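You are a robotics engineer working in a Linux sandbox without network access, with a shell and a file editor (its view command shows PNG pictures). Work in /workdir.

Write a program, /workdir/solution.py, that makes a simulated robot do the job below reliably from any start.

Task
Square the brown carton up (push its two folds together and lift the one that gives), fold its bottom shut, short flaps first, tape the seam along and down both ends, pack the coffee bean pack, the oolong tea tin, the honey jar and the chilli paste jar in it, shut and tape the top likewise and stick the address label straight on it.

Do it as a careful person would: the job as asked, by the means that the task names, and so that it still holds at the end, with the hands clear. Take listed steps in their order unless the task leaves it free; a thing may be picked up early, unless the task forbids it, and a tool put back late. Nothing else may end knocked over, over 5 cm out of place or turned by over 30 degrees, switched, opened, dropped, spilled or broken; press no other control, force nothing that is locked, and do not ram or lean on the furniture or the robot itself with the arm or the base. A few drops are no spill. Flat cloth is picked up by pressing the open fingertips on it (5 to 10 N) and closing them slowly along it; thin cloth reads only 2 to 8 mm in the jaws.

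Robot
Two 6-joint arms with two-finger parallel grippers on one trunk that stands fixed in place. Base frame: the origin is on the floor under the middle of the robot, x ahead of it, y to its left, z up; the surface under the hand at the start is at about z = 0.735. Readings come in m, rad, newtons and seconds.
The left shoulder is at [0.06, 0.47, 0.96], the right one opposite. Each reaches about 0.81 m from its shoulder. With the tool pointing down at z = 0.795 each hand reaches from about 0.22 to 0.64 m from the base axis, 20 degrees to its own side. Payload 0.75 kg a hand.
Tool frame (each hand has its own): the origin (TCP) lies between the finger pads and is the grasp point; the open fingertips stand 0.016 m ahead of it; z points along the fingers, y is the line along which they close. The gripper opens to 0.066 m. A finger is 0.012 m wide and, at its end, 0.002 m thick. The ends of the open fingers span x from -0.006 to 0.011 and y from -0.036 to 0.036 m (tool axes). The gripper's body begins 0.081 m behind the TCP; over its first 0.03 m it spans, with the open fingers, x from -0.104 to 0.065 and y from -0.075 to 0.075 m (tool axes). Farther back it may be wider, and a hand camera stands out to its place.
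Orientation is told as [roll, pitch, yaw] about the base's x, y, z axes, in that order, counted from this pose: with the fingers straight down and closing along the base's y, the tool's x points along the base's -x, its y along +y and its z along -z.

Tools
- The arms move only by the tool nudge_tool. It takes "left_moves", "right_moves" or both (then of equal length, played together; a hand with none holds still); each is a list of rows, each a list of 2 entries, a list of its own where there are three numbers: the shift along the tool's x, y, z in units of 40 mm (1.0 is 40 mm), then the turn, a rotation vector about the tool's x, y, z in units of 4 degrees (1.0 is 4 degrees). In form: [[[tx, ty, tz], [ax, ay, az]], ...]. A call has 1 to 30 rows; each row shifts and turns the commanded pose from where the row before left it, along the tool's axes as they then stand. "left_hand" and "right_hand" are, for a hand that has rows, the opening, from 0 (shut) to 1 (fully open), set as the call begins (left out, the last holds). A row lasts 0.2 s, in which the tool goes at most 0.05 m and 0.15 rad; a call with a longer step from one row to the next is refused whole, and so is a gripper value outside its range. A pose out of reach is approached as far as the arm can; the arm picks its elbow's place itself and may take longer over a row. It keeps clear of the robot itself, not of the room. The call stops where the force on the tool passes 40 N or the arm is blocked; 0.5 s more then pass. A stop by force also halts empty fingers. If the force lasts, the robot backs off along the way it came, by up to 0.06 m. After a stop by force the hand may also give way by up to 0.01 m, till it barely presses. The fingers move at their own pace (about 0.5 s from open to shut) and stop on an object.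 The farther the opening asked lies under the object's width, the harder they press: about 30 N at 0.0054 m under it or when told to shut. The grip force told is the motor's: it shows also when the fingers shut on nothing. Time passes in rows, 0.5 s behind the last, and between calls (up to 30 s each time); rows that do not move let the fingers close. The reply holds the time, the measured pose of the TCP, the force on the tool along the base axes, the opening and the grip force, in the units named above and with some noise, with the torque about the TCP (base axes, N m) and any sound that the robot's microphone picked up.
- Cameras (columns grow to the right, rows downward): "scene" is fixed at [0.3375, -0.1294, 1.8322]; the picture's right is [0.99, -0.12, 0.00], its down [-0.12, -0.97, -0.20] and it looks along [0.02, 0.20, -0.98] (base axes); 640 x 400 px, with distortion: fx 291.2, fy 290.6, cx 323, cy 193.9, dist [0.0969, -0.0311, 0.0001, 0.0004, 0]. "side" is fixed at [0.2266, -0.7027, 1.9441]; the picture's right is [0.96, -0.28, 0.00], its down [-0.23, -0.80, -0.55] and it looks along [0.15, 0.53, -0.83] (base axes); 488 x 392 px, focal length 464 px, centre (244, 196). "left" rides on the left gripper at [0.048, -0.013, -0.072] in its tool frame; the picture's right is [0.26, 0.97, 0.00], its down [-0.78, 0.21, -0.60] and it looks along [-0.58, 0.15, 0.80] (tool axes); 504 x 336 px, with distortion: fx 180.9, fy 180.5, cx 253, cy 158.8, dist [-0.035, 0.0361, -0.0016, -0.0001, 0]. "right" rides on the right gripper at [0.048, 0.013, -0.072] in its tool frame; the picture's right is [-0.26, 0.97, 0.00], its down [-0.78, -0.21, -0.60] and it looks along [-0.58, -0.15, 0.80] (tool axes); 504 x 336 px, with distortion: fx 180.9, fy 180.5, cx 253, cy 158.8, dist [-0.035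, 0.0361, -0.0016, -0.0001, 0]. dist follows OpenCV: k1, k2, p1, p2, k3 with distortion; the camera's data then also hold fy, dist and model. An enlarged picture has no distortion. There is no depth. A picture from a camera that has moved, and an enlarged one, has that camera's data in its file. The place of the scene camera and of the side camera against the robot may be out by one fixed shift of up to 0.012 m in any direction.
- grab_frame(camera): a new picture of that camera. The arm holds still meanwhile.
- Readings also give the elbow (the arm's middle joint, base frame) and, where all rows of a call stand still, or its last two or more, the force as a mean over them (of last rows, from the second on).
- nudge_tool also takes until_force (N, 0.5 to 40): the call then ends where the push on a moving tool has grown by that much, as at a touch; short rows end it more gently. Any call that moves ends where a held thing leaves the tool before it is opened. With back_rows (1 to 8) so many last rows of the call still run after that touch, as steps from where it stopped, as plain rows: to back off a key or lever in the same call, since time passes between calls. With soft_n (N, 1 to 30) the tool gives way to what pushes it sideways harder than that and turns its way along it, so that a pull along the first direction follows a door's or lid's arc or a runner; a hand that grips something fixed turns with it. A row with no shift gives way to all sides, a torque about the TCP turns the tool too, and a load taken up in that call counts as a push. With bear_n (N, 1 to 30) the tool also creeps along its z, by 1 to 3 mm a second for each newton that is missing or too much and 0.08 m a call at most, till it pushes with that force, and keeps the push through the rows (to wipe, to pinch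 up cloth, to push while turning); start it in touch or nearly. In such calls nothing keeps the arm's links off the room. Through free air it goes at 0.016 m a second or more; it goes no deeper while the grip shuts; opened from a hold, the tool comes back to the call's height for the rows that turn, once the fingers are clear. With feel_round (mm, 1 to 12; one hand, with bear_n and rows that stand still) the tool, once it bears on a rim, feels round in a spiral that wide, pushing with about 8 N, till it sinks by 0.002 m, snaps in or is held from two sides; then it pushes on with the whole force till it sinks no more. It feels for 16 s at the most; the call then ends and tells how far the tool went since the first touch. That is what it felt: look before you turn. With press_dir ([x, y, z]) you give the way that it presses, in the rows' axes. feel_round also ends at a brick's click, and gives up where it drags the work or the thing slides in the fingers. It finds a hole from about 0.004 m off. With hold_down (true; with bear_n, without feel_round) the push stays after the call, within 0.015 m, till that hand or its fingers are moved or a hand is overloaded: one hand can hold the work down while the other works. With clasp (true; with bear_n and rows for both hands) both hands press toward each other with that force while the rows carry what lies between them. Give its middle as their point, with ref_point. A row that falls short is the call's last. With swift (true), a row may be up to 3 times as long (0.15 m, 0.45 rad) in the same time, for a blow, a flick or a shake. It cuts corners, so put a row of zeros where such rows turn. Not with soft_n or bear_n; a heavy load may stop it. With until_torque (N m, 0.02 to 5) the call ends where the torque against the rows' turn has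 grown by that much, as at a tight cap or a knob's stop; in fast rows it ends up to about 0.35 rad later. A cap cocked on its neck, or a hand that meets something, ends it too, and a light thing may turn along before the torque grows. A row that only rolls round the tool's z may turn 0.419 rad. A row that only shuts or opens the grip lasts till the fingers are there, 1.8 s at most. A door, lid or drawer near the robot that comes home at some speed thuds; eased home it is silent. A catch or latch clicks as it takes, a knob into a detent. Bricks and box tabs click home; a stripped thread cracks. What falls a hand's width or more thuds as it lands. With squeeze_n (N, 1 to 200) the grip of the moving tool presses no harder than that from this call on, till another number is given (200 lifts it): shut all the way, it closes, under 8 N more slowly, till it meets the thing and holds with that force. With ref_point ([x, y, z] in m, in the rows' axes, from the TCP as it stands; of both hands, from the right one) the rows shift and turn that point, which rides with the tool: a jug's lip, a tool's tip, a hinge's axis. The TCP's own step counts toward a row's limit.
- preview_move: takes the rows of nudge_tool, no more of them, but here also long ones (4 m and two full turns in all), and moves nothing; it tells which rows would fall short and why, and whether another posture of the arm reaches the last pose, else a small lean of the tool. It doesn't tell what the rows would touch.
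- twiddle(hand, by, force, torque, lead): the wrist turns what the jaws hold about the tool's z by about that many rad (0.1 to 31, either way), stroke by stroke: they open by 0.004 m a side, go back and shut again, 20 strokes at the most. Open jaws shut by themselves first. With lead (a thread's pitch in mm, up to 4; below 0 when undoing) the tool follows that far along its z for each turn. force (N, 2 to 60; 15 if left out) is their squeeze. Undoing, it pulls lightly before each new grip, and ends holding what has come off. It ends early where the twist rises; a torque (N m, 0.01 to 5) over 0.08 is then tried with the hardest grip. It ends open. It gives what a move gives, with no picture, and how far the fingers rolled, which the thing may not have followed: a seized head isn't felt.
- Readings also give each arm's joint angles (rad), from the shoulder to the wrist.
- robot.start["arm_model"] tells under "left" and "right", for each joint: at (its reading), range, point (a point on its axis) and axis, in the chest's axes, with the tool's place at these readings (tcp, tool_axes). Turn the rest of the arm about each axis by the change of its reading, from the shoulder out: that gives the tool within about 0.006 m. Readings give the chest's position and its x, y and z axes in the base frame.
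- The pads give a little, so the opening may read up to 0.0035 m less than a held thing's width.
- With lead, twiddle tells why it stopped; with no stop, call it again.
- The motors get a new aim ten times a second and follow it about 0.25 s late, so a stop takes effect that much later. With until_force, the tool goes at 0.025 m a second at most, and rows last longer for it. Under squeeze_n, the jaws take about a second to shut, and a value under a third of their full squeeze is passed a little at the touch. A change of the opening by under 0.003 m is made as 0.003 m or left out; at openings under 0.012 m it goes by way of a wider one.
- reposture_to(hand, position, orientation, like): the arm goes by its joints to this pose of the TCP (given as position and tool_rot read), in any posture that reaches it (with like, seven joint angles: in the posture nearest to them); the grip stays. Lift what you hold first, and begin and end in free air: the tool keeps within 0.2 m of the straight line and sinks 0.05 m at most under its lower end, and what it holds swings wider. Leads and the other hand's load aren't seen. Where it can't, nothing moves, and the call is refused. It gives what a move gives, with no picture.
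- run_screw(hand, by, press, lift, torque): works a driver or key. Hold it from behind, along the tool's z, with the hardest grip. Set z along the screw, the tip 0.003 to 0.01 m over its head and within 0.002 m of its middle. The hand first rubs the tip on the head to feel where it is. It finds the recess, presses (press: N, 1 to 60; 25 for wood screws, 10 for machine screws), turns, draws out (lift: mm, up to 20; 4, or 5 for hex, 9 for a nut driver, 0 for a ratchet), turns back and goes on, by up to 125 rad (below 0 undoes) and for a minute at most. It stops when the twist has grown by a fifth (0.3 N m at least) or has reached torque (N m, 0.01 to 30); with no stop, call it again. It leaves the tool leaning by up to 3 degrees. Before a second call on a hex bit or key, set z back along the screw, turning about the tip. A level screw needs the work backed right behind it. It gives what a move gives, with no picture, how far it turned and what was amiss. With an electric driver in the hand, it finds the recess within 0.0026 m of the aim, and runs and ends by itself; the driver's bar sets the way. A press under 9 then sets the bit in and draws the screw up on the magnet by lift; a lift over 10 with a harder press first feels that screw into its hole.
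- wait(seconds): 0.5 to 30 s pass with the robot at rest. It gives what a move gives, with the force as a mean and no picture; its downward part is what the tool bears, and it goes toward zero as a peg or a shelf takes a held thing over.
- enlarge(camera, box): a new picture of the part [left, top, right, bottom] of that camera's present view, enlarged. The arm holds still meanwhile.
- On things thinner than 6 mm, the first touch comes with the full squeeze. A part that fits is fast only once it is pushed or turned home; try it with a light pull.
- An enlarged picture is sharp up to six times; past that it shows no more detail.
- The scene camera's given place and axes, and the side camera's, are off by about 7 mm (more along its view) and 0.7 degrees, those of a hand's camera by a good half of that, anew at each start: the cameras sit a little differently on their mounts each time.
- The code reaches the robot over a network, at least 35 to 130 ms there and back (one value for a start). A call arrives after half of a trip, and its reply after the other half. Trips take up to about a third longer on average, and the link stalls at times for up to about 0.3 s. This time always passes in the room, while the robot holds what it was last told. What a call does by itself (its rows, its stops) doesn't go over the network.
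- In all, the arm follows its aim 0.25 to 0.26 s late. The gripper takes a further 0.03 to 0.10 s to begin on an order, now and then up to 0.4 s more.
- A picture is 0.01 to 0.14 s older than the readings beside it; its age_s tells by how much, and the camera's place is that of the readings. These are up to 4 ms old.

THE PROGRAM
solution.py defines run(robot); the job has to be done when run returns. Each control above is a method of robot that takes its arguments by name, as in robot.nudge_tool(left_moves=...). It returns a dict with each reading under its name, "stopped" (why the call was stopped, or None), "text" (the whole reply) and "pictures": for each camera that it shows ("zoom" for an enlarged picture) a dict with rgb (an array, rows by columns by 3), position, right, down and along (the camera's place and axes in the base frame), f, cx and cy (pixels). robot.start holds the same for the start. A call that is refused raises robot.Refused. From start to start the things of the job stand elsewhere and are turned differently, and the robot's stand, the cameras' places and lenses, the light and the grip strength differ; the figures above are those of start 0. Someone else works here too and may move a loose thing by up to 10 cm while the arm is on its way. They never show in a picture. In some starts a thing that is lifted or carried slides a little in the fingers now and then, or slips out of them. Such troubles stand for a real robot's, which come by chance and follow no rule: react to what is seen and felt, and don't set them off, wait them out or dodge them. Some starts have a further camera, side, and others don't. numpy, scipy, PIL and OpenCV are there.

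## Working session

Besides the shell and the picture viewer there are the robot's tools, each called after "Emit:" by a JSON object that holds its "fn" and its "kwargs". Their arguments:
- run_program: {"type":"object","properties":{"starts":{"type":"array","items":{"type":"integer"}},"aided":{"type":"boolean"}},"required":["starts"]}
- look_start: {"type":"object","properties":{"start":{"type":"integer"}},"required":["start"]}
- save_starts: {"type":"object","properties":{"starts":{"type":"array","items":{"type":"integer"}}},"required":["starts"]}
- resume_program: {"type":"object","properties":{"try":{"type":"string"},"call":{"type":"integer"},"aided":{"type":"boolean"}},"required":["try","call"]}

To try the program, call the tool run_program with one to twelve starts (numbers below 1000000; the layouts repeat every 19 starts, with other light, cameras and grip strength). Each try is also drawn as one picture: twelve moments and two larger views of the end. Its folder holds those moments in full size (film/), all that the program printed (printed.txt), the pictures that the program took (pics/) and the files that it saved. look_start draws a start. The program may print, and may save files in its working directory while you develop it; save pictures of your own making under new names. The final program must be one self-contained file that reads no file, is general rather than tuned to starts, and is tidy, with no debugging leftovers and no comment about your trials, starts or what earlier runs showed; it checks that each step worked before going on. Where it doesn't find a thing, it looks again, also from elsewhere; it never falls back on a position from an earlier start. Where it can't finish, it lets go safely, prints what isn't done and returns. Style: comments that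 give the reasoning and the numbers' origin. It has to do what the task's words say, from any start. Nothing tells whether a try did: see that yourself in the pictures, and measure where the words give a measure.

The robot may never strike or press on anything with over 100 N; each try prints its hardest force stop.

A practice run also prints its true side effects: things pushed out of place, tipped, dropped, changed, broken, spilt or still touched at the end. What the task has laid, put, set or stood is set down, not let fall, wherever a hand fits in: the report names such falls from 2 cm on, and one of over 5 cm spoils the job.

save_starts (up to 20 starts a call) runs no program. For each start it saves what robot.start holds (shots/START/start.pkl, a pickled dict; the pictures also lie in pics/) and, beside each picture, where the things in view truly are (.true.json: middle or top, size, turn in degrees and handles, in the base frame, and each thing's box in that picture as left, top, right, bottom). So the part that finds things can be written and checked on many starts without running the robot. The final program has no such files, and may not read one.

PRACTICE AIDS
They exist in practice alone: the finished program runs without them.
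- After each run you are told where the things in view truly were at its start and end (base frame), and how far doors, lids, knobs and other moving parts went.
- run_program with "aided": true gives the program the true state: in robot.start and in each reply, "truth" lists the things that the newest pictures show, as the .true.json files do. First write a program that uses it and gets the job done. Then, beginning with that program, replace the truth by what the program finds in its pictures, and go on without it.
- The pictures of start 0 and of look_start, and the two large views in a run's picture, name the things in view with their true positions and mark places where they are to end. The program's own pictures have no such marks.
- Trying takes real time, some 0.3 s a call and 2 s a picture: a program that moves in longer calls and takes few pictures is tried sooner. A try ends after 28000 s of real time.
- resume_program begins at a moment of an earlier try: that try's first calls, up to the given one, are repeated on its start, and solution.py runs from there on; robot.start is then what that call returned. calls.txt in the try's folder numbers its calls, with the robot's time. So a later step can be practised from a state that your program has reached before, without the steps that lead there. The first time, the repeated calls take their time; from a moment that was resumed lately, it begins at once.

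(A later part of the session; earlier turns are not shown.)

```bash
cd /workdir; cat src/a_math.py src/b_rig.py
```

```text
from functools import partial
from itertools import product
from typing import NamedTuple

import cv2
import numpy as np
from scipy.optimize import least_squares
from scipy.spatial.transform import Rotation

# ------------------------------------------------------------------ geometry
# A pose is a pair (position, rotation matrix); the matrix's columns are the frame's axes in the base frame.

X, Y, Z = np.eye(3)
DEG = np.pi / 180
TABLE = 0.735                       # height of the table top, as the task gives it
DOWN = np.diag([-1.0, 1.0, -1.0])   # the tool's axes at roll = pitch = yaw = 0
BASE = np.zeros(3), np.eye(3)


class Trouble(Exception):
    """A step cannot go on; the text says why."""


def vec(*values):
    return np.array(values, float)


def norm(v):
    return float(np.linalg.norm(v))


def unit(v):
    return np.asarray(v, float) / norm(v)


def rot_x(a):
    c, s = np.cos(a), np.sin(a)
    return np.array([[1, 0, 0], [0, c, -s], [0, s, c]])


def rot_y(a):
    c, s = np.cos(a), np.sin(a)
    return np.array([[c, 0, s], [0, 1, 0], [-s, 0, c]])


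def rot_z(a):
    c, s = np.cos(a), np.sin(a)
    return np.array([[c, -s, 0], [s, c, 0], [0, 0, 1]])


def rot(v):
    """Rotation matrix of a rotation vector."""
    return cv2.Rodrigues(np.asarray(v, float))[0]


def rotvec(m):
    return Rotation.from_matrix(m).as_rotvec()


def wrap(a, period=2 * np.pi):
    return (a + period / 2) % period - period / 2


def heading(v):
    return float(np.arctan2(v[1], v[0]))


def axes_zy(z, y):
    """Tool axes with the fingers along z and closing as nearly along y as that allows."""
    z = unit(z)
    y = unit(y - z * (y @ z))
    return np.c_[np.cross(y, z), y, z]


def axes_zx(z, x):
    """Tool axes with the fingers along z and the camera's side as nearly toward x as that allows."""
    return axes_zy(z, np.cross(z, x))


def compose(a, b):
    return a[0] + a[1] @ b[0], a[1] @ b[1]


def place(pose, point):
    """Where a point that is given in a pose's frame lies."""
    return pose[0] + pose[1] @ point


def posed(axes, point, at):
    """The pose with these axes that has its own `point` at the place `at`."""
    return at - axes @ point, axes


def invert(a):
    return -a[1].T @ a[0], a[1].T


def between(a, b, t):
    return a[0] + (b[0] - a[0]) * t, a[1] @ rot(rotvec(a[1].T @ b[1]) * t)


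def shifted(pose, d):
    return pose[0] + d, pose[1]


def as_pose(six):
    return six[:3], rot(six[3:6])


def apart(a, b):
    """Distance and angle between two poses."""
    return norm(a[0] - b[0]), norm(rotvec(a[1].T @ b[1]))


def nudged(pose, change):
    """A pose that is shifted on the table by change[:2] and turned there by change[2]."""
    return pose[0] + vec(*change[:2], 0), rot_z(change[2]) @ pose[1]


def placed(pose, points):
    return pose[0] + points @ pose[1].T


def directions(vectors):
    return vectors / np.linalg.norm(vectors, axis=-1, keepdims=True)


def block(centre, half):
    """The corners of a box."""
    return centre + np.array(list(product((-1, 1), repeat=3))) * half


def circle(centre, radius, count=24):
    """Points on a level circle."""
    angles = np.arange(count) * 2 * np.pi / count
    return centre + radius * np.c_[np.cos(angles), np.sin(angles), 0 * angles]


# ---------------------------------------------------------------- kinematics
# Link lengths, shoulder places and joint ranges are those of robot.start["arm_model"]. Its third joint is fixed and
# left out, and the left arm's yaw and roll joints count the other way round.

HANDS = ("left", "right")
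SIGN = {"left": -1, "right": 1}
SHOULDER = {"left": vec(0.06, 0.47, 0.96), "right": vec(0.06, -0.47, 0.96)}
UPPER_ARM, UPPER_ARM_CRANK = np.hypot(0.3, 0.06), np.arctan2(0.06, 0.3)
FOREARM, WRIST_TO_TCP = 0.3, 0.2
JOINT_LOW = vec(-3.054, -1.815, 0.035, -3.054, -1.832, -3.054)
JOINT_HIGH = vec(3.054, 1.221, 3.106, 3.054, 2.199, 3.054)
FLANGE = np.array([[0, 0, 1.0], [0, 1, 0], [-1, 0, 0]])
TIP = 0.016                         # the fingertips stand this far ahead of the TCP


def other_hand(hand):
    return "right" if hand == "left" else "left"


def links(hand, q):
    """Elbow, wrist centre and tool pose at the joint angles q."""
    s = SIGN[hand]
    base = rot_z(s * q[0])
    elbow = SHOULDER[hand] + base @ vec(np.sin(q[1] + UPPER_ARM_CRANK), 0, np.cos(q[1] + UPPER_ARM_CRANK)) * UPPER_ARM
    fore = base @ rot_y(q[1] + q[2] - np.pi / 2)
    wrist = elbow + fore[:, 0] * FOREARM
    tool = fore @ rot_x(s * q[3]) @ rot_y(q[4]) @ rot_x(s * q[5]) @ FLANGE
    return elbow, wrist, (wrist + tool[:, 2] * WRIST_TO_TCP, tool)


def forward(hand, q):
    return links(hand, q)[2]


def postures(hand, pose):
    """The two elbow-up sets of joint angles that give the pose (wrist bent either way); none if out of reach."""
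    s = SIGN[hand]
    w = pose[0] - pose[1][:, 2] * WRIST_TO_TCP - SHOULDER[hand]
    d = norm(w)
    if not 0.05 < d < UPPER_ARM + FOREARM - 1e-4:
        return []
    yaw = heading(w)
    lift = np.arctan2(np.hypot(w[0], w[1]), w[2]) - np.arccos((UPPER_ARM**2 + d * d - FOREARM**2) / (2 * UPPER_ARM * d))
    bend = np.pi - np.arccos((UPPER_ARM**2 + FOREARM**2 - d * d) / (2 * UPPER_ARM * FOREARM))
    m = (rot_z(yaw) @ rot_y(lift + bend - np.pi / 2)).T @ pose[1] @ FLANGE.T
    return [vec(s * yaw, lift - UPPER_ARM_CRANK, bend + UPPER_ARM_CRANK, s * np.arctan2(k * m[1, 0], -k * m[2, 0]),
                k * np.arccos(np.clip(m[0, 0], -1, 1)), s * np.arctan2(k * m[0, 1], k * m[0, 2])) for k in (1, -1)]


def slack(q):
    """How far (rad) a posture is from the joints' ends, the stretched elbow and the straight (singular) wrist."""
    return float(min((q - JOINT_LOW).min(), (JOINT_HIGH - q).min(), q[2] - 0.36, abs(q[4]) - 0.1))


# -------------------------------------------------------------------- motion

# The soft joints come to rest short of their command: by their friction, against the way they last moved, and by
# their sag. Both are added to the command beforehand. The figures are command minus reading in free moves; at the
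# shoulder they grow with the lever (m) on which the arm's weight hangs.
FRICTION = vec(0.15, 0.5, 0.4, 0.1, 0.2, 0.1) * DEG
SAG = vec(0, 0, 0.2, 0, 0, 0) * DEG
FRICTION_PER_LEVER = vec(0, 1.4, 0, 0, 0, 0) * DEG
SAG_PER_LEVER = vec(0, 2.2, 0, 0, 0, 0) * DEG
MAX_OPENING = 0.066


# For planning, a hand is a set of balls [x, y, z, radius] in tool axes, after the task's figures and the hand cameras'
# pictures: one finger (counted from its pad), then the rail, the two camera housings, the motor and the wrist.
FINGER_BALLS = np.array([[0, 0.002, 0.012, 0.005], [0, 0.004, 0, 0.008], [0, 0.009, -0.02, 0.014],
                         [0, 0.014, -0.045, 0.02], [0, 0.016, -0.065, 0.022]])
HAND_BALLS = np.array([[0, y, -0.088, 0.026] for y in (-0.054, -0.018, 0.018, 0.054)] + [
    [0.05, 0, -0.08, 0.022], [-0.045, 0, -0.115, 0.025], [-0.082, 0, -0.125, 0.032],
    [0, 0, -0.125, 0.04], [0, 0, -0.165, 0.036], [0, 0, -0.2, 0.04]])
NO_BALLS = np.zeros((0, 4))


def balls_at(pose, balls):
    return np.c_[pose[0] + balls[:, :3] @ pose[1].T, balls[:, 3]]


def ball_gap(a, b):
    return float((np.linalg.norm(a[:, None, :3] - b[None, :, :3], axis=2) - a[:, None, 3] - b[None, :, 3]).min())


class Room:
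    """The things to keep clear of, by name. Each is a list of boxes: (pose, half sizes, radius of the upright edges)."""

    def __init__(self):
        self.things = {}
        self.put("table", BASE, (vec(0.6, 0, TABLE - 0.2), vec(0.8, 1.5, 0.2)))
        self.put("platform", BASE, (vec(-0.08, 0, 0.8), vec(0.25, 0.7, 0.08)))      # the plate that bears the arms
        self.put("mast", BASE, (vec(-0.2, 0, 1.2), vec(0.1, 0.2, 0.5)))

    def put(self, name, pose, *boxes):
        """Each box is (centre, half sizes) or (centre, half sizes, radius) in the frame of the pose."""
        self.things[name] = [((place(pose, centre), pose[1]), half, sum(radius)) for centre, half, *radius in boxes]

    def remove(self, *names):
        for name in names:
            self.things.pop(name, None)

    def gaps(self, balls, skip=()):
        """For balls of any array shape: the distance of each from the nearest thing."""
        out = np.inf
        for name, boxes in self.things.items():
            for (centre, axes), half, radius in boxes if name not in skip else ():
                d = np.abs((balls[..., :3] - centre) @ axes) - half + vec(radius, radius, 0)
                beside = np.linalg.norm(np.maximum(d[..., :2], 0), axis=-1) + np.minimum(d[..., :2].max(-1), 0) - radius
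                inside = np.minimum(np.maximum(beside, d[..., 2]), 0)
                out = np.minimum(out, np.hypot(np.maximum(beside, 0), np.maximum(d[..., 2], 0)) + inside)
        return out - balls[..., 3]

    def corners(self, *names):
        return [placed(pose, block(0, half)) for name in names for pose, half, _ in self.things.get(name, ())]


class Arm:
    """What is known of one arm. True joint angles are the readings plus `offset`."""

    def __init__(self, hand, reading):
        self.hand = hand
        self.offset = np.zeros(6)
        self.base = np.zeros(3)         # by how much the shoulder stands off its given place
        self.trim = np.zeros((6, 2))    # for each joint: the bias and the friction that it shows beyond the figures
        self.doubt = np.tile(np.diag([0.4 * DEG, 0.15 * DEG]) ** 2, (6, 1, 1))     # and their covariance
        self.load = NO_BALLS            # what the hand carries
        self.restart(reading)

    def restart(self, reading):
        """At the start and after a stop the robot's commanded pose is the measured one."""
        self.goal = reading             # the joint readings that are aimed at
        self.command = forward(self.hand, reading)      # copy of the robot's commanded pose, from which its rows count
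        self.way = np.zeros(6)          # -1..1 for each joint: the side of its friction that it leans on
        self.doubt[:, 0, 0] += (0.3 * DEG) ** 2

    def aim(self, q):
        """Makes q the goal and returns the pose to command for it."""
        self.way = np.clip(self.way + np.clip((q - self.goal) / (0.06 * DEG), -1, 1), -1, 1)
        self.doubt[:, 0, 0] += (0.07 * DEG) ** 2 * np.abs(q - self.goal).max() / DEG / 3
        self.goal = q
        elbow, wrist, (tcp, _) = links(self.hand, q)
        lever = (0.5 * elbow + 0.5 * wrist + 0.25 * tcp - 1.25 * SHOULDER[self.hand]) @ rot_z(SIGN[self.hand] * q[0])[:, 0]
        friction = FRICTION + FRICTION_PER_LEVER * lever + self.trim[:, 1]
        return forward(self.hand, q + friction * self.way - SAG - SAG_PER_LEVER * lever + self.trim[:, 0])

    def learn(self, reading, before):
        """A Kalman step on the trim, from the joints that were sliding in a free move or fell short of their goal."""
        for j, miss in enumerate(np.clip(self.goal - reading, -1.5 * DEG, 1.5 * DEG)):
            way = self.way[j]
            if abs(way) == 1 and (miss * way > 0 or (reading[j] - before[j]) * way > 0.2 * DEG):
                seen = self.doubt[j] @ vec(1, way)
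                gain = seen / (seen @ vec(1, way) + (0.12 * DEG) ** 2)
                self.trim[j] += gain * miss
                self.doubt[j] += np.diag([(0.08 * DEG) ** 2, 0]) - np.outer(gain, seen)

    def tool(self, q):
        """The true pose of the tool at the joint readings q."""
        return shifted(forward(self.hand, q + self.offset), self.base)

    def postures(self, pose):
        return [q - self.offset for q in postures(self.hand, shifted(pose, -self.base))]

    def solve(self, pose, near):
        """Joint readings for a true pose, in the posture nearest to `near`; None if there is none."""
        return min(self.postures(pose), key=lambda q: np.abs(q - near).sum(), default=None)

    def track(self, poses, start):
        """Joint readings along closely spaced poses; None where the arm cannot follow them without a jump."""
        out = []
        for pose in poses:
            q = self.solve(pose, start)
            if q is None or slack(q) < 0.04 or np.abs(q - start).max() > 0.7:
                return None
            out.append(q)
            start = q
        return out

    @staticmethod
    def sweep(start, end):
        """Closely spaced joint readings from start to end, each joint turning its own way.

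        Rows tell only the tool's pose, which does not fix the forearm's roll while the wrist is straight. So that roll
        waits there, the hand's roll standing in for it, and the straight wrist itself is stepped over in one row."""
        track = np.linspace(start, end, 400)
        share = np.cumsum(np.clip(np.abs(track[:, 4]) - 0.1, 0.001, 0.4))
        late = start[3] + (end[3] - start[3]) * (share - share[0]) / (share[-1] - share[0]) - track[:, 3]
        track += np.outer(late, vec(0, 0, 0, 1, 0, -1))
        kept = [start]
        for q in track[np.abs(track[:, 4]) > 0.045]:
            if np.abs(q - kept[-1]).max() > 0.085 or abs(q[4]) < 0.05 < abs(kept[-1][4]) or q[4] * kept[-1][4] < 0:
                kept.append(q)
        return np.array(kept[1:] + [end])

    def balls(self, q, opening):
        """Hand, load and forearm at the joint readings q."""
        elbow, wrist, tool = links(self.hand, q + self.offset)
        finger = FINGER_BALLS + vec(0, opening / 2, 0, 0)
        forearm = [[*(wrist + (elbow - wrist) * t), 0.04] for t in (0.2, 0.4, 0.6, 0.8, 1.0)]
        return np.r_[balls_at(tool, np.r_[finger, finger * vec(1, -1, 1, 1), HAND_BALLS, self.load]), forearm] + [*self.base, 0]


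class Rig:
    """Moves both arms in true coordinates and keeps the newest readings."""

    def __init__(self, robot):
        self.robot = robot
        self.room = Room()
        self.reading = robot.start
        self.arms = {hand: Arm(hand, self.joints(hand)) for hand in HANDS}
        self.before = {hand: self.joints(hand) for hand in HANDS}      # the joints before the last call

    def joints(self, hand):
        """The joint readings, made to agree with the TCP's position, which is read five times as finely."""
        q = np.delete(vec(*self.reading[hand + "_joint angles"]), 2)
        near = [p for p in postures(hand, (vec(*self.reading[hand + "_position"]), forward(hand, q)[1]))
                if np.abs(p - q).max() < 2 * DEG]
        return near[0] if near else q

    def pose(self, hand):
        """Where the tool truly is."""
        return self.arms[hand].tool(self.joints(hand))

    def goal(self, hand):
        """Where the tool was last sent."""
        return self.arms[hand].tool(self.arms[hand].goal)

    def width(self, hand):
        return self.reading[hand + "_width"]

    def force(self, hand):
        return vec(*self.reading[hand + "_ft_force"])

    def send(self, commands, opening=None, **options):
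        """Plays commanded poses as rows, 30 to a call. Returns False if the robot stopped or fell short."""
        commands = self.sample(commands, 0.048, 0.145, {hand: self.arms[hand].command for hand in commands})
        count = len(next(iter(commands.values())))
        for first in range(0, count, 30):
            call = dict(options)
            for hand, poses in commands.items():
                arm, rows = self.arms[hand], []
                for pose in poses[first:first + 30]:
                    shift, turn = compose(invert(arm.command), pose)
                    rows.append([(shift / 0.04).tolist(), (rotvec(turn) / (4 * DEG)).tolist()])
                    arm.command = pose
                call[hand + "_moves"] = rows
                if opening and hand in opening:
                    call[hand + "_hand"] = float(np.clip(opening[hand] / MAX_OPENING, 0, 1))
            self.before.update({hand: self.joints(hand) for hand in commands})
            self.reading = self.robot.nudge_tool(**call)
            log_move(self, commands)  # DEV
            if self.reading["stopped"] or "out of reach" in self.reading["text"]:
                for hand in commands:
                    self.arms[hand].restart(self.joints(hand))
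                return False
        return True

    def follow(self, tracks, opening=None, **options):
        """Plays tracks of joint readings."""
        return self.send({hand: [self.arms[hand].aim(q) for q in track] for hand, track in tracks.items()},
                         opening, **options)

    def sample(self, routes, step, turn, starts=None):
        """Cuts routes (lists of poses, equally long for both hands) into steps that the hands take together."""
        out = {hand: [starts[hand] if starts else self.goal(hand)] for hand in routes}
        for i in range(len(next(iter(routes.values())))):
            legs = {hand: (out[hand][-1], route[i]) for hand, route in routes.items()}
            n = int(np.ceil(max(max(norm(b[0] - a[0]) / step, norm(rotvec(a[1].T @ b[1])) / turn, 0.5)
                                for a, b in legs.values())))
            for hand, (a, b) in legs.items():
                out[hand] += [between(a, b, (k + 1) / n) for k in range(n)]
        return {hand: poses[1:] for hand, poses in out.items()}

    def plan(self, hand, route, step=0.03, turn=0.15):
        """The track of joint readings along a route, or None. Of two wrist postures with slack, the nearer is taken."""
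        arm = self.arms[hand]
        poses = route[:1] + self.sample({hand: route[1:]}, step, turn, {hand: route[0]})[hand]
        tracks = [arm.track(poses, q) for q in arm.postures(route[0])]
        return max((t for t in tracks if t), default=None,
                   key=lambda t: min(0.3, *map(slack, t)) - 0.02 * np.abs(t[0] - arm.goal).sum())

    def move(self, routes, step=0.025, turn=0.11, opening=None, **options):
        """Takes one or both tools in straight lines through the given poses; step and turn are per 0.2 s row."""
        routes = {hand: route if isinstance(route, list) else [route] for hand, route in routes.items()}
        tracks = {}
        for hand, poses in self.sample(routes, step, turn).items():
            tracks[hand] = self.arms[hand].track(poses, self.arms[hand].goal)
            if tracks[hand] is None:
                raise Trouble(f"the {hand} arm cannot reach along the way it needs")
        return self.follow(tracks, opening, **options)

    def miss(self, hand, point=vec(0, 0, TIP)):
        """From where that point of the tool was sent to where it is."""
        return place(self.pose(hand), point) - place(self.goal(hand), point)

    def settle(self, *hands, point=vec(0, 0, TIP), within=0.0015, rounds=4):
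        """In free air: learns from what is left between goal and reading, and works it off at that point of the tool.

        A hand that still misses by 4 mm leans on something. What it has learnt is then dropped, and False returned."""
        trims = {hand: self.arms[hand].trim.copy() for hand in hands}
        for left in range(rounds, -1, -1):
            tracks = {}
            for hand in hands:
                arm, q = self.arms[hand], self.joints(hand)
                arm.learn(q, self.before[hand])
                self.before[hand] = q
                if left and (np.abs(self.miss(hand, point)) > within).any():
                    miss = arm.goal - q
                    arm.way = np.where(np.abs(miss) > 0.07 * DEG, np.sign(miss), 0.5 * arm.way)
                    tracks[hand] = [arm.goal] * 2
            if not tracks or not self.follow(tracks):
                break
            hands = tuple(tracks)
        held = [hand for hand in trims if norm(self.miss(hand, point)) > 0.004]
        for hand in held:
            self.arms[hand].trim = trims[hand]
        return not held

    def grip(self, opening, rows=3, **options):
        """Sets the openings (m) while the arms stand still."""
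        return self.send({hand: [self.arms[hand].command] * rows for hand in opening}, opening, **options)

    def swing(self, hand, q, point=None):
        """Goes evenly by the joints to the joint readings q: unlike a straight move, this can pass the straight wrist.

        With a `point` of the tool, the first three joints bend the way so that this point goes straight."""
        arm = self.arms[hand]
        for _ in range(3):
            track = arm.sweep(arm.goal, q)
            if point is not None:
                line = np.linspace(place(arm.tool(arm.goal), point), place(arm.tool(q), point), len(track) + 1)
                for p, target in zip(track, line[1:]):
                    p[:3] = least_squares(lambda x: place(arm.tool(np.r_[x, p[3:]]), point) - target, p[:3]).x
            if self.follow({hand: track}) and np.abs(self.joints(hand) - q).max() < 0.3:
                return
            # Rows tell only the tool's pose: the robot has stalled at the straight wrist, or has bent it the other way.
            pose = arm.aim(q)
            try:
                self.reading = self.robot.reposture_to(
                    hand=hand, position=pose[0].tolist(), like=np.insert(q, 2, 0.0).tolist(),
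                    orientation=Rotation.from_matrix(pose[1] @ DOWN).as_euler("xyz").tolist())
                log_move(self, [hand], 'reposture')  # DEV
                if not self.reading["stopped"] and np.abs(self.joints(hand) - q).max() < 0.3:
                    arm.command = pose
                    return
                arm.restart(self.joints(hand))
            except self.robot.Refused:
                P('   REFUSED reposture', hand, q, self.joints(hand))  # DEV
                arm.goal = self.joints(hand)
        raise Trouble(f"the {hand} arm does not get into the posture it needs")

    # ------------------------------------------------------------ planning

    def gaps(self, hand, track, skip=(), opening=None):
        """For each posture of a track: how far the arm is from the room's things and, unless skipped, the other arm."""
        opening = self.width(hand) if opening is None else opening
        balls = np.array([self.arms[hand].balls(q, opening) for q in track])
        gaps = self.room.gaps(balls, skip).min(axis=1)
        other = other_hand(hand)
        if other not in skip:
            there = self.arms[other].balls(self.arms[other].goal, self.width(other))
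            gaps = np.minimum(gaps, [ball_gap(b, there) for b in balls])
        return gaps

    def merit(self, hand, route, skip=(), opening=None):
        """(merit, track) of a route. 1 is 0.22 rad of slack and 12 mm of room or more; under 0 it does not work."""
        track = self.plan(hand, route)
        if track is None:
            return -9.0, None
        return min(min(map(slack, track)) / 0.22, self.gaps(hand, track, skip, opening).min() / 0.012, 1.0), track

    def choose(self, options, routes_of, what, skip=(), opening=None, least=0.0):
        """The first option whose routes ({hand: poses}) have full merit, else the best; with its routes and tracks."""
        best = least, None
        for option in options:
            routes, tracks, worst = routes_of(option), {}, 1.0
            for hand, route in routes.items():
                if worst > best[0]:
                    merit, tracks[hand] = self.merit(hand, route, tuple(skip) + tuple(routes), opening)
                    worst = min(worst, merit)
            if worst > best[0]:
                best = worst, (option, routes, tracks)
            if worst == 1.0:
                break
        log_choice(what, best)  # DEV
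        if best[1] is None:
            raise Trouble(f"there is no room or reach to {what}")
        return best[1]

    def travel(self, hand, q, skip=()):
        """Takes a hand through free air to the joint readings q: straight if it can, else by the joints and round."""
        arm = self.arms[hand]
        start, end = self.goal(hand), arm.tool(q)
        ends = self.gaps(hand, [arm.goal, q], skip)

        def margin(track):
            # 30 mm of room are wanted, less near an end that has less itself.
            at = np.array([arm.tool(p)[0] for p in track])
            wanted = np.minimum(0.03, np.minimum(ends[0] + 0.3 * np.linalg.norm(at - start[0], axis=1),
                                                 ends[1] + 0.3 * np.linalg.norm(at - end[0], axis=1)))
            return (self.gaps(hand, track, skip) - wanted).min()

        line = arm.track(self.sample({hand: [end]}, 0.035, 0.12)[hand], arm.goal)
        if line and np.abs(line[-1] - q).max() < 0.01 and min(map(slack, line)) > min(0.2, slack(q), slack(arm.goal)) - 0.02 \
                and margin(line) > -0.004 and self.follow({hand: line}):
            return
        best = -0.02, None
        for stops in self.detours(hand, q):
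            legs = zip([arm.goal] + stops, stops)
            value = margin([p for a, b in legs for p in arm.sweep(a, b)])
            if value > best[0]:
                best = value, stops
            if value > -0.004:
                break
        if best[1] is None:
            raise Trouble(f"the {hand} arm finds no free way")
        for stop in best[1]:
            self.swing(hand, stop)

    def detours(self, hand, q):
        """Lists of stops that end at q, the short ones first: none, then over the start, over the end and over both."""
        arm = self.arms[hand]

        def over(p):
            pose = arm.tool(p)
            home = unit((SHOULDER[hand] - pose[0]) * vec(1, 1, 0))
            found = [arm.solve(shifted(pose, Z * up + home * back), p)
                     for up, back in ((0.08, 0), (0.08, 0.08), (0.16, 0.05), (0.16, 0.15), (0.25, 0.15), (0.04, 0.2))]
            return [f for f in found if f is not None and slack(f) > 0.04]

        first, last = over(arm.goal), over(q)
        ways = [[q]] + [[p, q] for p in first + last] + [[a, b, q] for a in first for b in last]
        return sorted(ways, key=lambda way: len(way) + np.abs(np.diff([arm.goal] + way, axis=0))[:, :3].sum())

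    def enter(self, options, routes_of, what, skip=(), opening=None):
        """Chooses among routes and takes the hands to their first poses; returns the option and its routes."""
        option, routes, tracks = self.choose(options, routes_of, what, skip, opening)
        if opening is not None and any(abs(self.width(hand) - opening) > 0.004 for hand in routes):
            self.grip({hand: opening for hand in routes}, rows=1)
        for hand, track in tracks.items():
            self.travel(hand, track[0])
        return option, routes
```

```bash
cd /workdir; sed -n 296,345p src/d_steps.py; cat src/c1_view.py src/c2_cameras.py
```

```text
        def up_the_wall(lean):
            return {"right": [gun(wall - 0.025, -0.035, lean), gun(wall + 0.014, -0.035, lean), gun(wall, 0.03, lean)]}

        def along_the_top(lean):
            return {"right": [gun(-0.104, 0.03, lean), gun(-0.104, 0, lean), gun(0.025, 0, lean - 5)]}

        lean, _ = rig.enter((-56, -50, -62), up_the_wall, "tape the wall", ("carton", "table", "left"))
        rig.settle("right", rounds=3)
        self.feel_gun()
        rig.move({"right": gun(wall - 0.01, -0.035, lean)}, step=0.012)
        rig.settle("right", rounds=2)
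        rig.move({"right": gun(wall + 0.014, -0.035, lean)}, step=0.005)
        self.eyes.note("on wall")  # DEV
        rig.move({"right": gun(wall + 0.014, 0.003, lean)}, step=0.005)
        rig.move({"right": [gun(wall - 0.006, 0.0, lean), gun(wall - 0.004, 0.03, lean)]}, step=0.01)
        lean, _, tracks = rig.choose((-5, 5, -15), along_the_top, "tape the top", ("carton", "left"))
        rig.swing("right", tracks["right"][0], place(invert(self.grasp), ROLLER))
        self.feel_gun()
        rig.move({"right": gun(-0.104, 0.022, lean)})
        rig.settle("right", rounds=2)
        rig.move({"right": gun(-0.104, ROLLER_RADIUS - 0.018, lean)}, step=0.005)
        rig.move({"right": gun(0.025, ROLLER_RADIUS - 0.018, lean - 5)}, step=0.006)
        self.eyes.note("rolled")  # DEV
        rig.move({"right": [gun(0.01, 0.04, lean - 5), gun(-0.1, 0.1, lean - 5)]}, step=0.012)
        self.feel_gun()
        rig.move({"left": shifted(rig.goal("left"), Z * 0.09 + Y * 0.03)}, step=0.015)

    # ------------------------------------------------------ moving the carton

    def push(self, plan, opening=0):
        """Two fingertips on the walls slide and turn the carton. plan(top) gives the touches, each (wall's normal,
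        place along it), the angle and the shift."""
        def routes_of(top, option):
            dip, rolls = option
            touches, angle, shift = plan(top)
            touches = sorted(touches, key=lambda t: -(rot_z(angle / 2) @ top[1] @ (t[0] * vec(WIDE, LONG, 0) + t[1]))[1])

            def tips(t, gap, up):
                axes = rot_z(angle * t) @ top[1]
                swivel = heading(axes[:, 0]) / DEG if opening else 0
                return {hand: posed(aimed(swivel - 90 * side, dip, roll), POINT, top[0] + shift * t + Z * up + axes @ (
                            along + out * (vec(WIDE, LONG, 0) + CARD / 2 + gap + 0.005 + 0.007 * abs((axes @ out)[0]))))
                        for (hand, side), roll, (out, along) in zip(SIDE.items(), rolls, touches)}

            stops = [(0, 0.012, 0.04), (0, 0.012, -0.018)] + [(t, 0, -0.018) for t in np.linspace(0, 1, 9)]
            return by_hand([tips(*stop) for stop in stops + [(1, 0.012, -0.018), (1, 0.015, 0.04)]])

        top, _, routes = self.begin("carton", [(dip, rolls) for dip in (55, 45, 36, 28) for rolls in ROLLS], routes_of, "move the carton", opening)
        self.play(routes, 1, 3, step=0.015)


# ------------------------------------------------------------------ pictures

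class View:
    """A picture, with the true pose of its camera (axes: right, down, along)."""

    def __init__(self, picture, pose):
        self.rgb, self.pose = picture["rgb"], pose
        self.focal, self.centre = vec(picture["f"], picture.get("fy") or picture["f"]), vec(picture["cx"], picture["cy"])
        self.dist = np.zeros(5) if picture.get("dist") is None else vec(*picture["dist"])

    def pixels(self, points):
        """Where points (an array of any shape) show in the picture; far outside it for those beside the camera."""
        local = (points - self.pose[0]) @ self.pose[1]
        ahead = local[..., 2:] > 0.45 * np.linalg.norm(local, axis=-1, keepdims=True)
        xy = local[..., :2] / np.where(ahead, local[..., 2:], 1)
        if self.dist.any():
            k1, k2, p1, p2, k3 = self.dist
            r2 = (xy * xy).sum(-1, keepdims=True)
            xy = xy * (1 + r2 * (k1 + r2 * (k2 + r2 * k3)) + 2 * xy @ [[p2], [p1]]) + r2 * [p2, p1]
        return np.where(ahead, xy * self.focal + self.centre, -999)

    def shows(self, pixels):
        return ((pixels > 1) & (pixels < vec(*self.rgb.shape[1::-1]) - 2)).all(-1)

    def lifted(self, points, z):
        """The points at height z that this camera sees in line with the given ones."""
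        rays = points - self.pose[0]
        return self.pose[0] + rays * (z - self.pose[0][2]) / rays[..., 2:]

    def cover(self, solids):
        """The mask of the pixels that convex solids (each an array of its corners) take up."""
        return hulls(self.rgb.shape[:2], [self.pixels(solid) for solid in solids])


class Plan:
    """A level plane as one or more pictures show it, at 1 mm a pixel. Rows run along x, columns along y."""

    def __init__(self, views, centre, half):
        x, y = (np.arange(-round(h * 1000), round(h * 1000) + 1) / 1000 for h in half)
        self.grid = centre + np.stack(np.broadcast_arrays(x[:, None], y[None, :], 0.0), axis=-1)
        self.rgb, self.shown = np.zeros(self.grid.shape, np.uint8), np.zeros(self.grid.shape[:2], bool)
        for view in views:
            at = view.pixels(self.grid).astype(np.float32)
            has = view.shows(at)
            self.rgb[has] = cv2.remap(view.rgb, at[..., 0], at[..., 1], cv2.INTER_LINEAR)[has]
            self.shown |= has
        self.eye = views[0]

    def pixels(self, points):
        return (self.eye.lifted(points, self.grid[0, 0, 2]) - self.grid[0, 0])[..., 1::-1] * 1000

    def places(self, pixels):
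        return self.grid[0, 0] + np.c_[pixels[:, 1], pixels[:, 0], 0 * pixels[:, 0]] / 1000

    def cover(self, solids):
        return hulls(self.shown.shape, [self.pixels(solid) for solid in solids])

    def find(self, evidence, pattern, reach, yaws=(0,)):
        """(score, pose) where the evidence fits best to a pattern: weights as a function of the thing's own (u, v)."""
        x, y = np.mgrid[-reach:reach + 1, -reach:reach + 1] / 1000
        best = -np.inf, None
        for yaw in np.array(yaws) * DEG:
            kernel = pattern(x * np.cos(yaw) + y * np.sin(yaw), y * np.cos(yaw) - x * np.sin(yaw)).astype(np.float32)
            score = cv2.filter2D(np.float32(evidence * self.shown), -1, kernel, borderType=cv2.BORDER_CONSTANT)
            if score.max() > best[0]:
                best = float(score.max()), (self.grid[np.unravel_index(score.argmax(), score.shape)], rot_z(yaw))
        return best


def camera_pose(picture):
    axes = np.c_[picture["right"], picture["down"], picture["along"]]
    return vec(*picture["position"]), Rotation.from_matrix(axes).as_matrix()


def hulls(shape, outlines):
    mask = np.zeros(shape, np.uint8)
    for outline in outlines:
        cv2.fillConvexPoly(mask, cv2.convexHull(np.int32(np.round(outline * 16))), 1, shift=4)
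    return mask


def blur(image, sigma):
    return cv2.GaussianBlur(np.float32(image), (0, 0), sigma)


def grown(mask, by):
    """A mask grown by that many pixels, or shrunk if the number is negative."""
    change = cv2.dilate if by > 0 else cv2.erode
    return change(np.uint8(mask), np.ones((2 * abs(by) + 1,) * 2, np.uint8)) > 0


def ramp(values, low, high):
    """-1 up to `low`, +1 from `high` on."""
    return np.clip((values - low) / (high - low) * 2 - 1, -1, 1)


def tints(rgb, sigma=0.8):
    """Light, warmth (red over green) and yellowness (green over blue), as logs: shade changes only the first."""
    log = np.log(blur(rgb, sigma) + 8)
    return log[..., 1], log[..., 0] - log[..., 1], log[..., 1] - log[..., 2]


def against(inside, outside):
    """Weights that give the mean over one region less the mean over another."""
    return inside / inside.sum() - outside / outside.sum()


def disc_pattern(radius, rim=0.008):
    return lambda u, v: against(np.hypot(u, v) < radius, np.abs(np.hypot(u, v) - radius - rim / 2) < rim / 2)


def box_pattern(half_u, half_v, rim=0.012):
    def pattern(u, v):
        out = np.maximum(np.abs(u) - half_u, np.abs(v) - half_v)
        return against(out < 0, np.abs(out - rim / 2) < rim / 2)
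    return pattern


def sampled(image, pixels):
    at = np.float32(pixels).reshape(1, -1, 2)
    return cv2.remap(image, at[..., 0], at[..., 1], cv2.INTER_LINEAR, borderMode=cv2.BORDER_REPLICATE)[0]


def search(score, spread, rounds=12, count=60):
    """The numbers, round zero within about `spread`, that score highest (cross-entropy method), and their score."""
    draws = np.random.default_rng(0)
    mean, root = np.zeros(len(spread)), np.diag(spread)
    best = score(mean), mean
    for _ in range(rounds):
        tried = np.r_[[mean], mean + draws.standard_normal((count, len(spread))) @ root.T]
        scores = np.array([score(numbers) for numbers in tried])
        elite = tried[np.argsort(-scores)[:count // 5]]
        best = max(best, (scores.max(), elite[0]), key=lambda pair: pair[0])
        moved = elite - mean
        root = np.linalg.cholesky(0.75 * moved.T @ moved / len(elite) + 0.15 * root @ root.T)
        mean = elite.mean(0)
    return best[1], float(best[0])


def total(evidence, mask):
    return cv2.mean(evidence, mask)[0] * cv2.countNonZero(mask)


# ------------------------------------------------------------------- cameras

def features(plan, usable):
    """SIFT features of a plan: their pixels and descriptors.

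    A band pass on the log of the brightness takes out exposure, shadows and the cameras' different sharpness."""
    level = np.log(plan.rgb[..., :2].mean(-1) + 10)
    band = np.uint8(128 + 127 * np.tanh((blur(level, 1.2) - blur(level, 6)) * 8))
    keys, descriptors = cv2.SIFT_create(contrastThreshold=0.02).detectAndCompute(band, np.uint8(usable))
    return np.array([(*key.pt, key.size) for key in keys]).reshape(-1, 3), descriptors


class Cameras:
    """Takes pictures, and finds the errors of the cameras' given places and of the arms' readings."""

    # Twelve postures that pin the joints' offsets down best (least expected error at the fingertips) among those that
    # keep the hand 5 cm over the things and clear of the leaflet, with its camera on the table's top.
    POSTURES = np.array([
        (-0.1, 0.3, 1.8, 0.5, 1.5, -1.1), (0.7, 0.8, 0.7, -0.1, 1.7, -2.3), (1.2, 0.1, 2.3, -1.2, 1.3, 0.0),
        (0.6, 0.1, 2.1, 0.8, 0.5, 0.1), (0.4, 0.0, 2.2, 2.3, -0.7, -0.3), (1.0, 0.8, 1.1, 2.2, -1.5, 2.7),
        (0.8, 0.3, 2.1, 1.8, -1.4, 1.4), (0.0, -0.1, 2.4, -2.0, -0.6, -0.5), (0.8, 0.9, 0.8, -2.3, -0.9, -1.0),
        (0.9, 0.8, 1.1, -1.9, -0.5, -1.0), (0.5, 0.6, 1.2, 0.1, 1.6, 2.7), (-0.1, 0.5, 1.6, 0.5, 1.8, 0.6)])

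    def __init__(self, rig):
        self.rig = rig
        pictures = rig.robot.start["pictures"]
        self.given = View(pictures["scene"], camera_pose(pictures["scene"]))
        self.scene_error = np.zeros(6)      # shift and turn of the scene camera, in base axes
        self.mount_error = {hand: np.zeros(6) for hand in HANDS}
        self.mount = {hand: compose(invert(forward(hand, rig.joints(hand))), camera_pose(pictures[hand])) for hand in HANDS}

    def scene_pose(self, given):
        return given[0] + self.scene_error[:3], rot(self.scene_error[3:]) @ given[1]

    def hand_pose(self, hand, q):
        return compose(compose(self.rig.arms[hand].tool(q), self.mount[hand]), as_pose(self.mount_error[hand]))

    def zoom(self, centre, radius):
        """An enlarged picture of the scene camera that shows this much round a point; None if that is out of view."""
        size = vec(*self.given.rgb.shape[1::-1])
        middle = self.given.pixels(centre)
        half = np.minimum(radius * self.given.focal[0] / norm(centre - self.given.pose[0]) / size[1], 0.5) * size
        if not self.given.shows(np.clip(size / 2, middle - half[1] / 2, middle + half[1] / 2)):
            return None
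        middle = np.clip(middle, half, size - half)
        box = [int(round(v)) for v in (*(middle - half), *(middle + half))]
        picture = self.rig.robot.enlarge(camera="scene", box=box)["pictures"]["zoom"]
        return View(picture, self.scene_pose(camera_pose(picture)))

    def from_hand(self, hand):
        """A hand camera's picture, and the joint readings at which it was taken."""
        self.rig.reading = self.rig.robot.wait(seconds=0.5)        # the soft arm rings for that long after a move
        picture = self.rig.robot.grab_frame(camera=hand)["pictures"][hand]
        q = self.rig.joints(hand)
        read = postures(hand, compose(camera_pose(picture), invert(self.mount[hand])))
        q = next((p for p in read if np.abs(p - q).max() < 2 * DEG), q)
        return View(picture, self.hand_pose(hand, q)), q

    def survey(self):
        """Enlarged pictures that cover the table, at about 1 mm a pixel."""
        views = [self.zoom(vec(x, y, TABLE), 0.19) for x in (0.36, 0.63) for y in (-0.42, -0.15, 0.12, 0.39, 0.66)]
        return [view for view in views if view]

    @staticmethod
    def matches(view, spots, descriptors, reach):
        """Which of the scene camera's spots a hand's picture shows within the angle `reach` of where it should:
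        (directions from the hand's camera in its own axes, the spots); None if too few agree."""
        plan = Plan([view], vec(*np.clip(view.pose[0][:2], (0.4, -0.3), (0.55, 0.5)), TABLE), (0.36, 0.5))
        near = np.linalg.norm(plan.grid - view.pose[0], axis=-1) < 3.5 * (view.pose[0][2] - TABLE)      # over 16 degrees
        at, own = features(plan, grown(plan.shown & near, -7))
        if len(at) < 12:
            return None
        rays, wanted = (directions((points - view.pose[0]) @ view.pose[1]) for points in (plan.places(at), spots))
        found = cv2.BFMatcher().knnMatch(own, descriptors, 2, np.uint8(rays @ wanted.T > np.cos(reach)))
        pairs = np.array([(m[0].queryIdx, m[0].trainIdx) for m in found if len(m) == 2 and m[0].distance < 0.8 * m[1].distance])
        if len(pairs) < 12:
            return None
        rays, spots = rays[pairs[:, 0]], spots[pairs[:, 1]]
        agree = cv2.solvePnPRansac(spots, rays[:, :2] / rays[:, 2:], np.eye(3), None, iterationsCount=1000,
                                   reprojectionError=0.01, flags=cv2.SOLVEPNP_AP3P)[3]
        if agree is None or len(agree) < 12:
            return None
        agree = agree.ravel()[np.linspace(0, len(agree) - 1, min(len(agree), 60)).astype(int)]
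        return rays[agree], pairs[agree, 1]

    def corrected(self, spots):
        """Where spots of known height truly are that the scene camera's given pose puts at these places."""
        scene = self.scene_pose(self.given.pose)[0]
        lines = (spots - self.given.pose[0]) @ rot(self.scene_error[3:]).T
        return scene + lines * (spots[:, 2:] - scene[2]) / lines[:, 2:]

    def fit(self, sights, units):
        """Sets all errors so that the hands' cameras and the scene camera agree on the spots.

        Each sight is (hand, joint readings, the joints' last ways, rays, spots). The unknowns are counted in units of
        their spread: the task's figures for cameras and joints, 4 mm for a shoulder's place, 0.1 degrees of backlash.
        Returns them and the median angle that is left between the cameras."""
        spread = np.r_[[0.01] * 3, [0.012] * 3, np.tile(np.repeat([0.06, 0.004, 0.007, 0.004, 0.002], [6, 3, 3, 3, 6]), 2)]

        def misfit(units):
            errors = units * spread
            self.scene_error, backlash, out = errors[:6], {}, []
            for hand, own in zip(HANDS, errors[6:].reshape(2, -1)):
                arm = self.rig.arms[hand]
                arm.offset, self.mount_error[hand], arm.base, backlash[hand] = np.split(own, [6, 12, 15])
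            for hand, q, way, rays, spots in sights:
                at, axes = self.hand_pose(hand, q + backlash[hand] * way)
                out.append(directions((self.corrected(spots) - at) @ axes) - rays)
            return np.concatenate(out)

        for loss in ("soft_l1", "cauchy"):
            units = least_squares(lambda units: np.r_[misfit(units).ravel() * 200, units / 2], units, loss=loss, max_nfev=15).x
        return units, float(np.median(np.linalg.norm(misfit(units), axis=1)))

    def calibrate(self, table, heights, looks):
        """Matches the hands' pictures (hand, view, joint readings, ways) to the plan of the table where `heights` has
        a number: first within the 14 degrees that the errors may make, then within 2 of what the first round gave."""
        at, descriptors = features(table, np.isfinite(heights))
        spots = table.eye.lifted(table.places(at), heights[np.int32(at[:, 1] + 0.5), np.int32(at[:, 0] + 0.5), None])
        units = np.zeros(48)
        for reach in (14 * DEG, 2 * DEG):
            sights = []
            for hand, view, q, way in looks:
                view.pose = self.hand_pose(hand, q)
                found = self.matches(view, self.corrected(spots), descriptors, reach)
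                sights += [(hand, q, way, found[0], spots[found[1]])] if found else []
            units, left = self.fit(sights, units)
            P('   CAL', len(spots), [len(s[3]) for s in sights], sum(s[0] == 'left' for s in sights), round(left * 181, 2), np.round(self.scene_error[:3] * 1e3), np.round(self.scene_error[3:] / DEG, 2))  # DEV
        return sights, left
```

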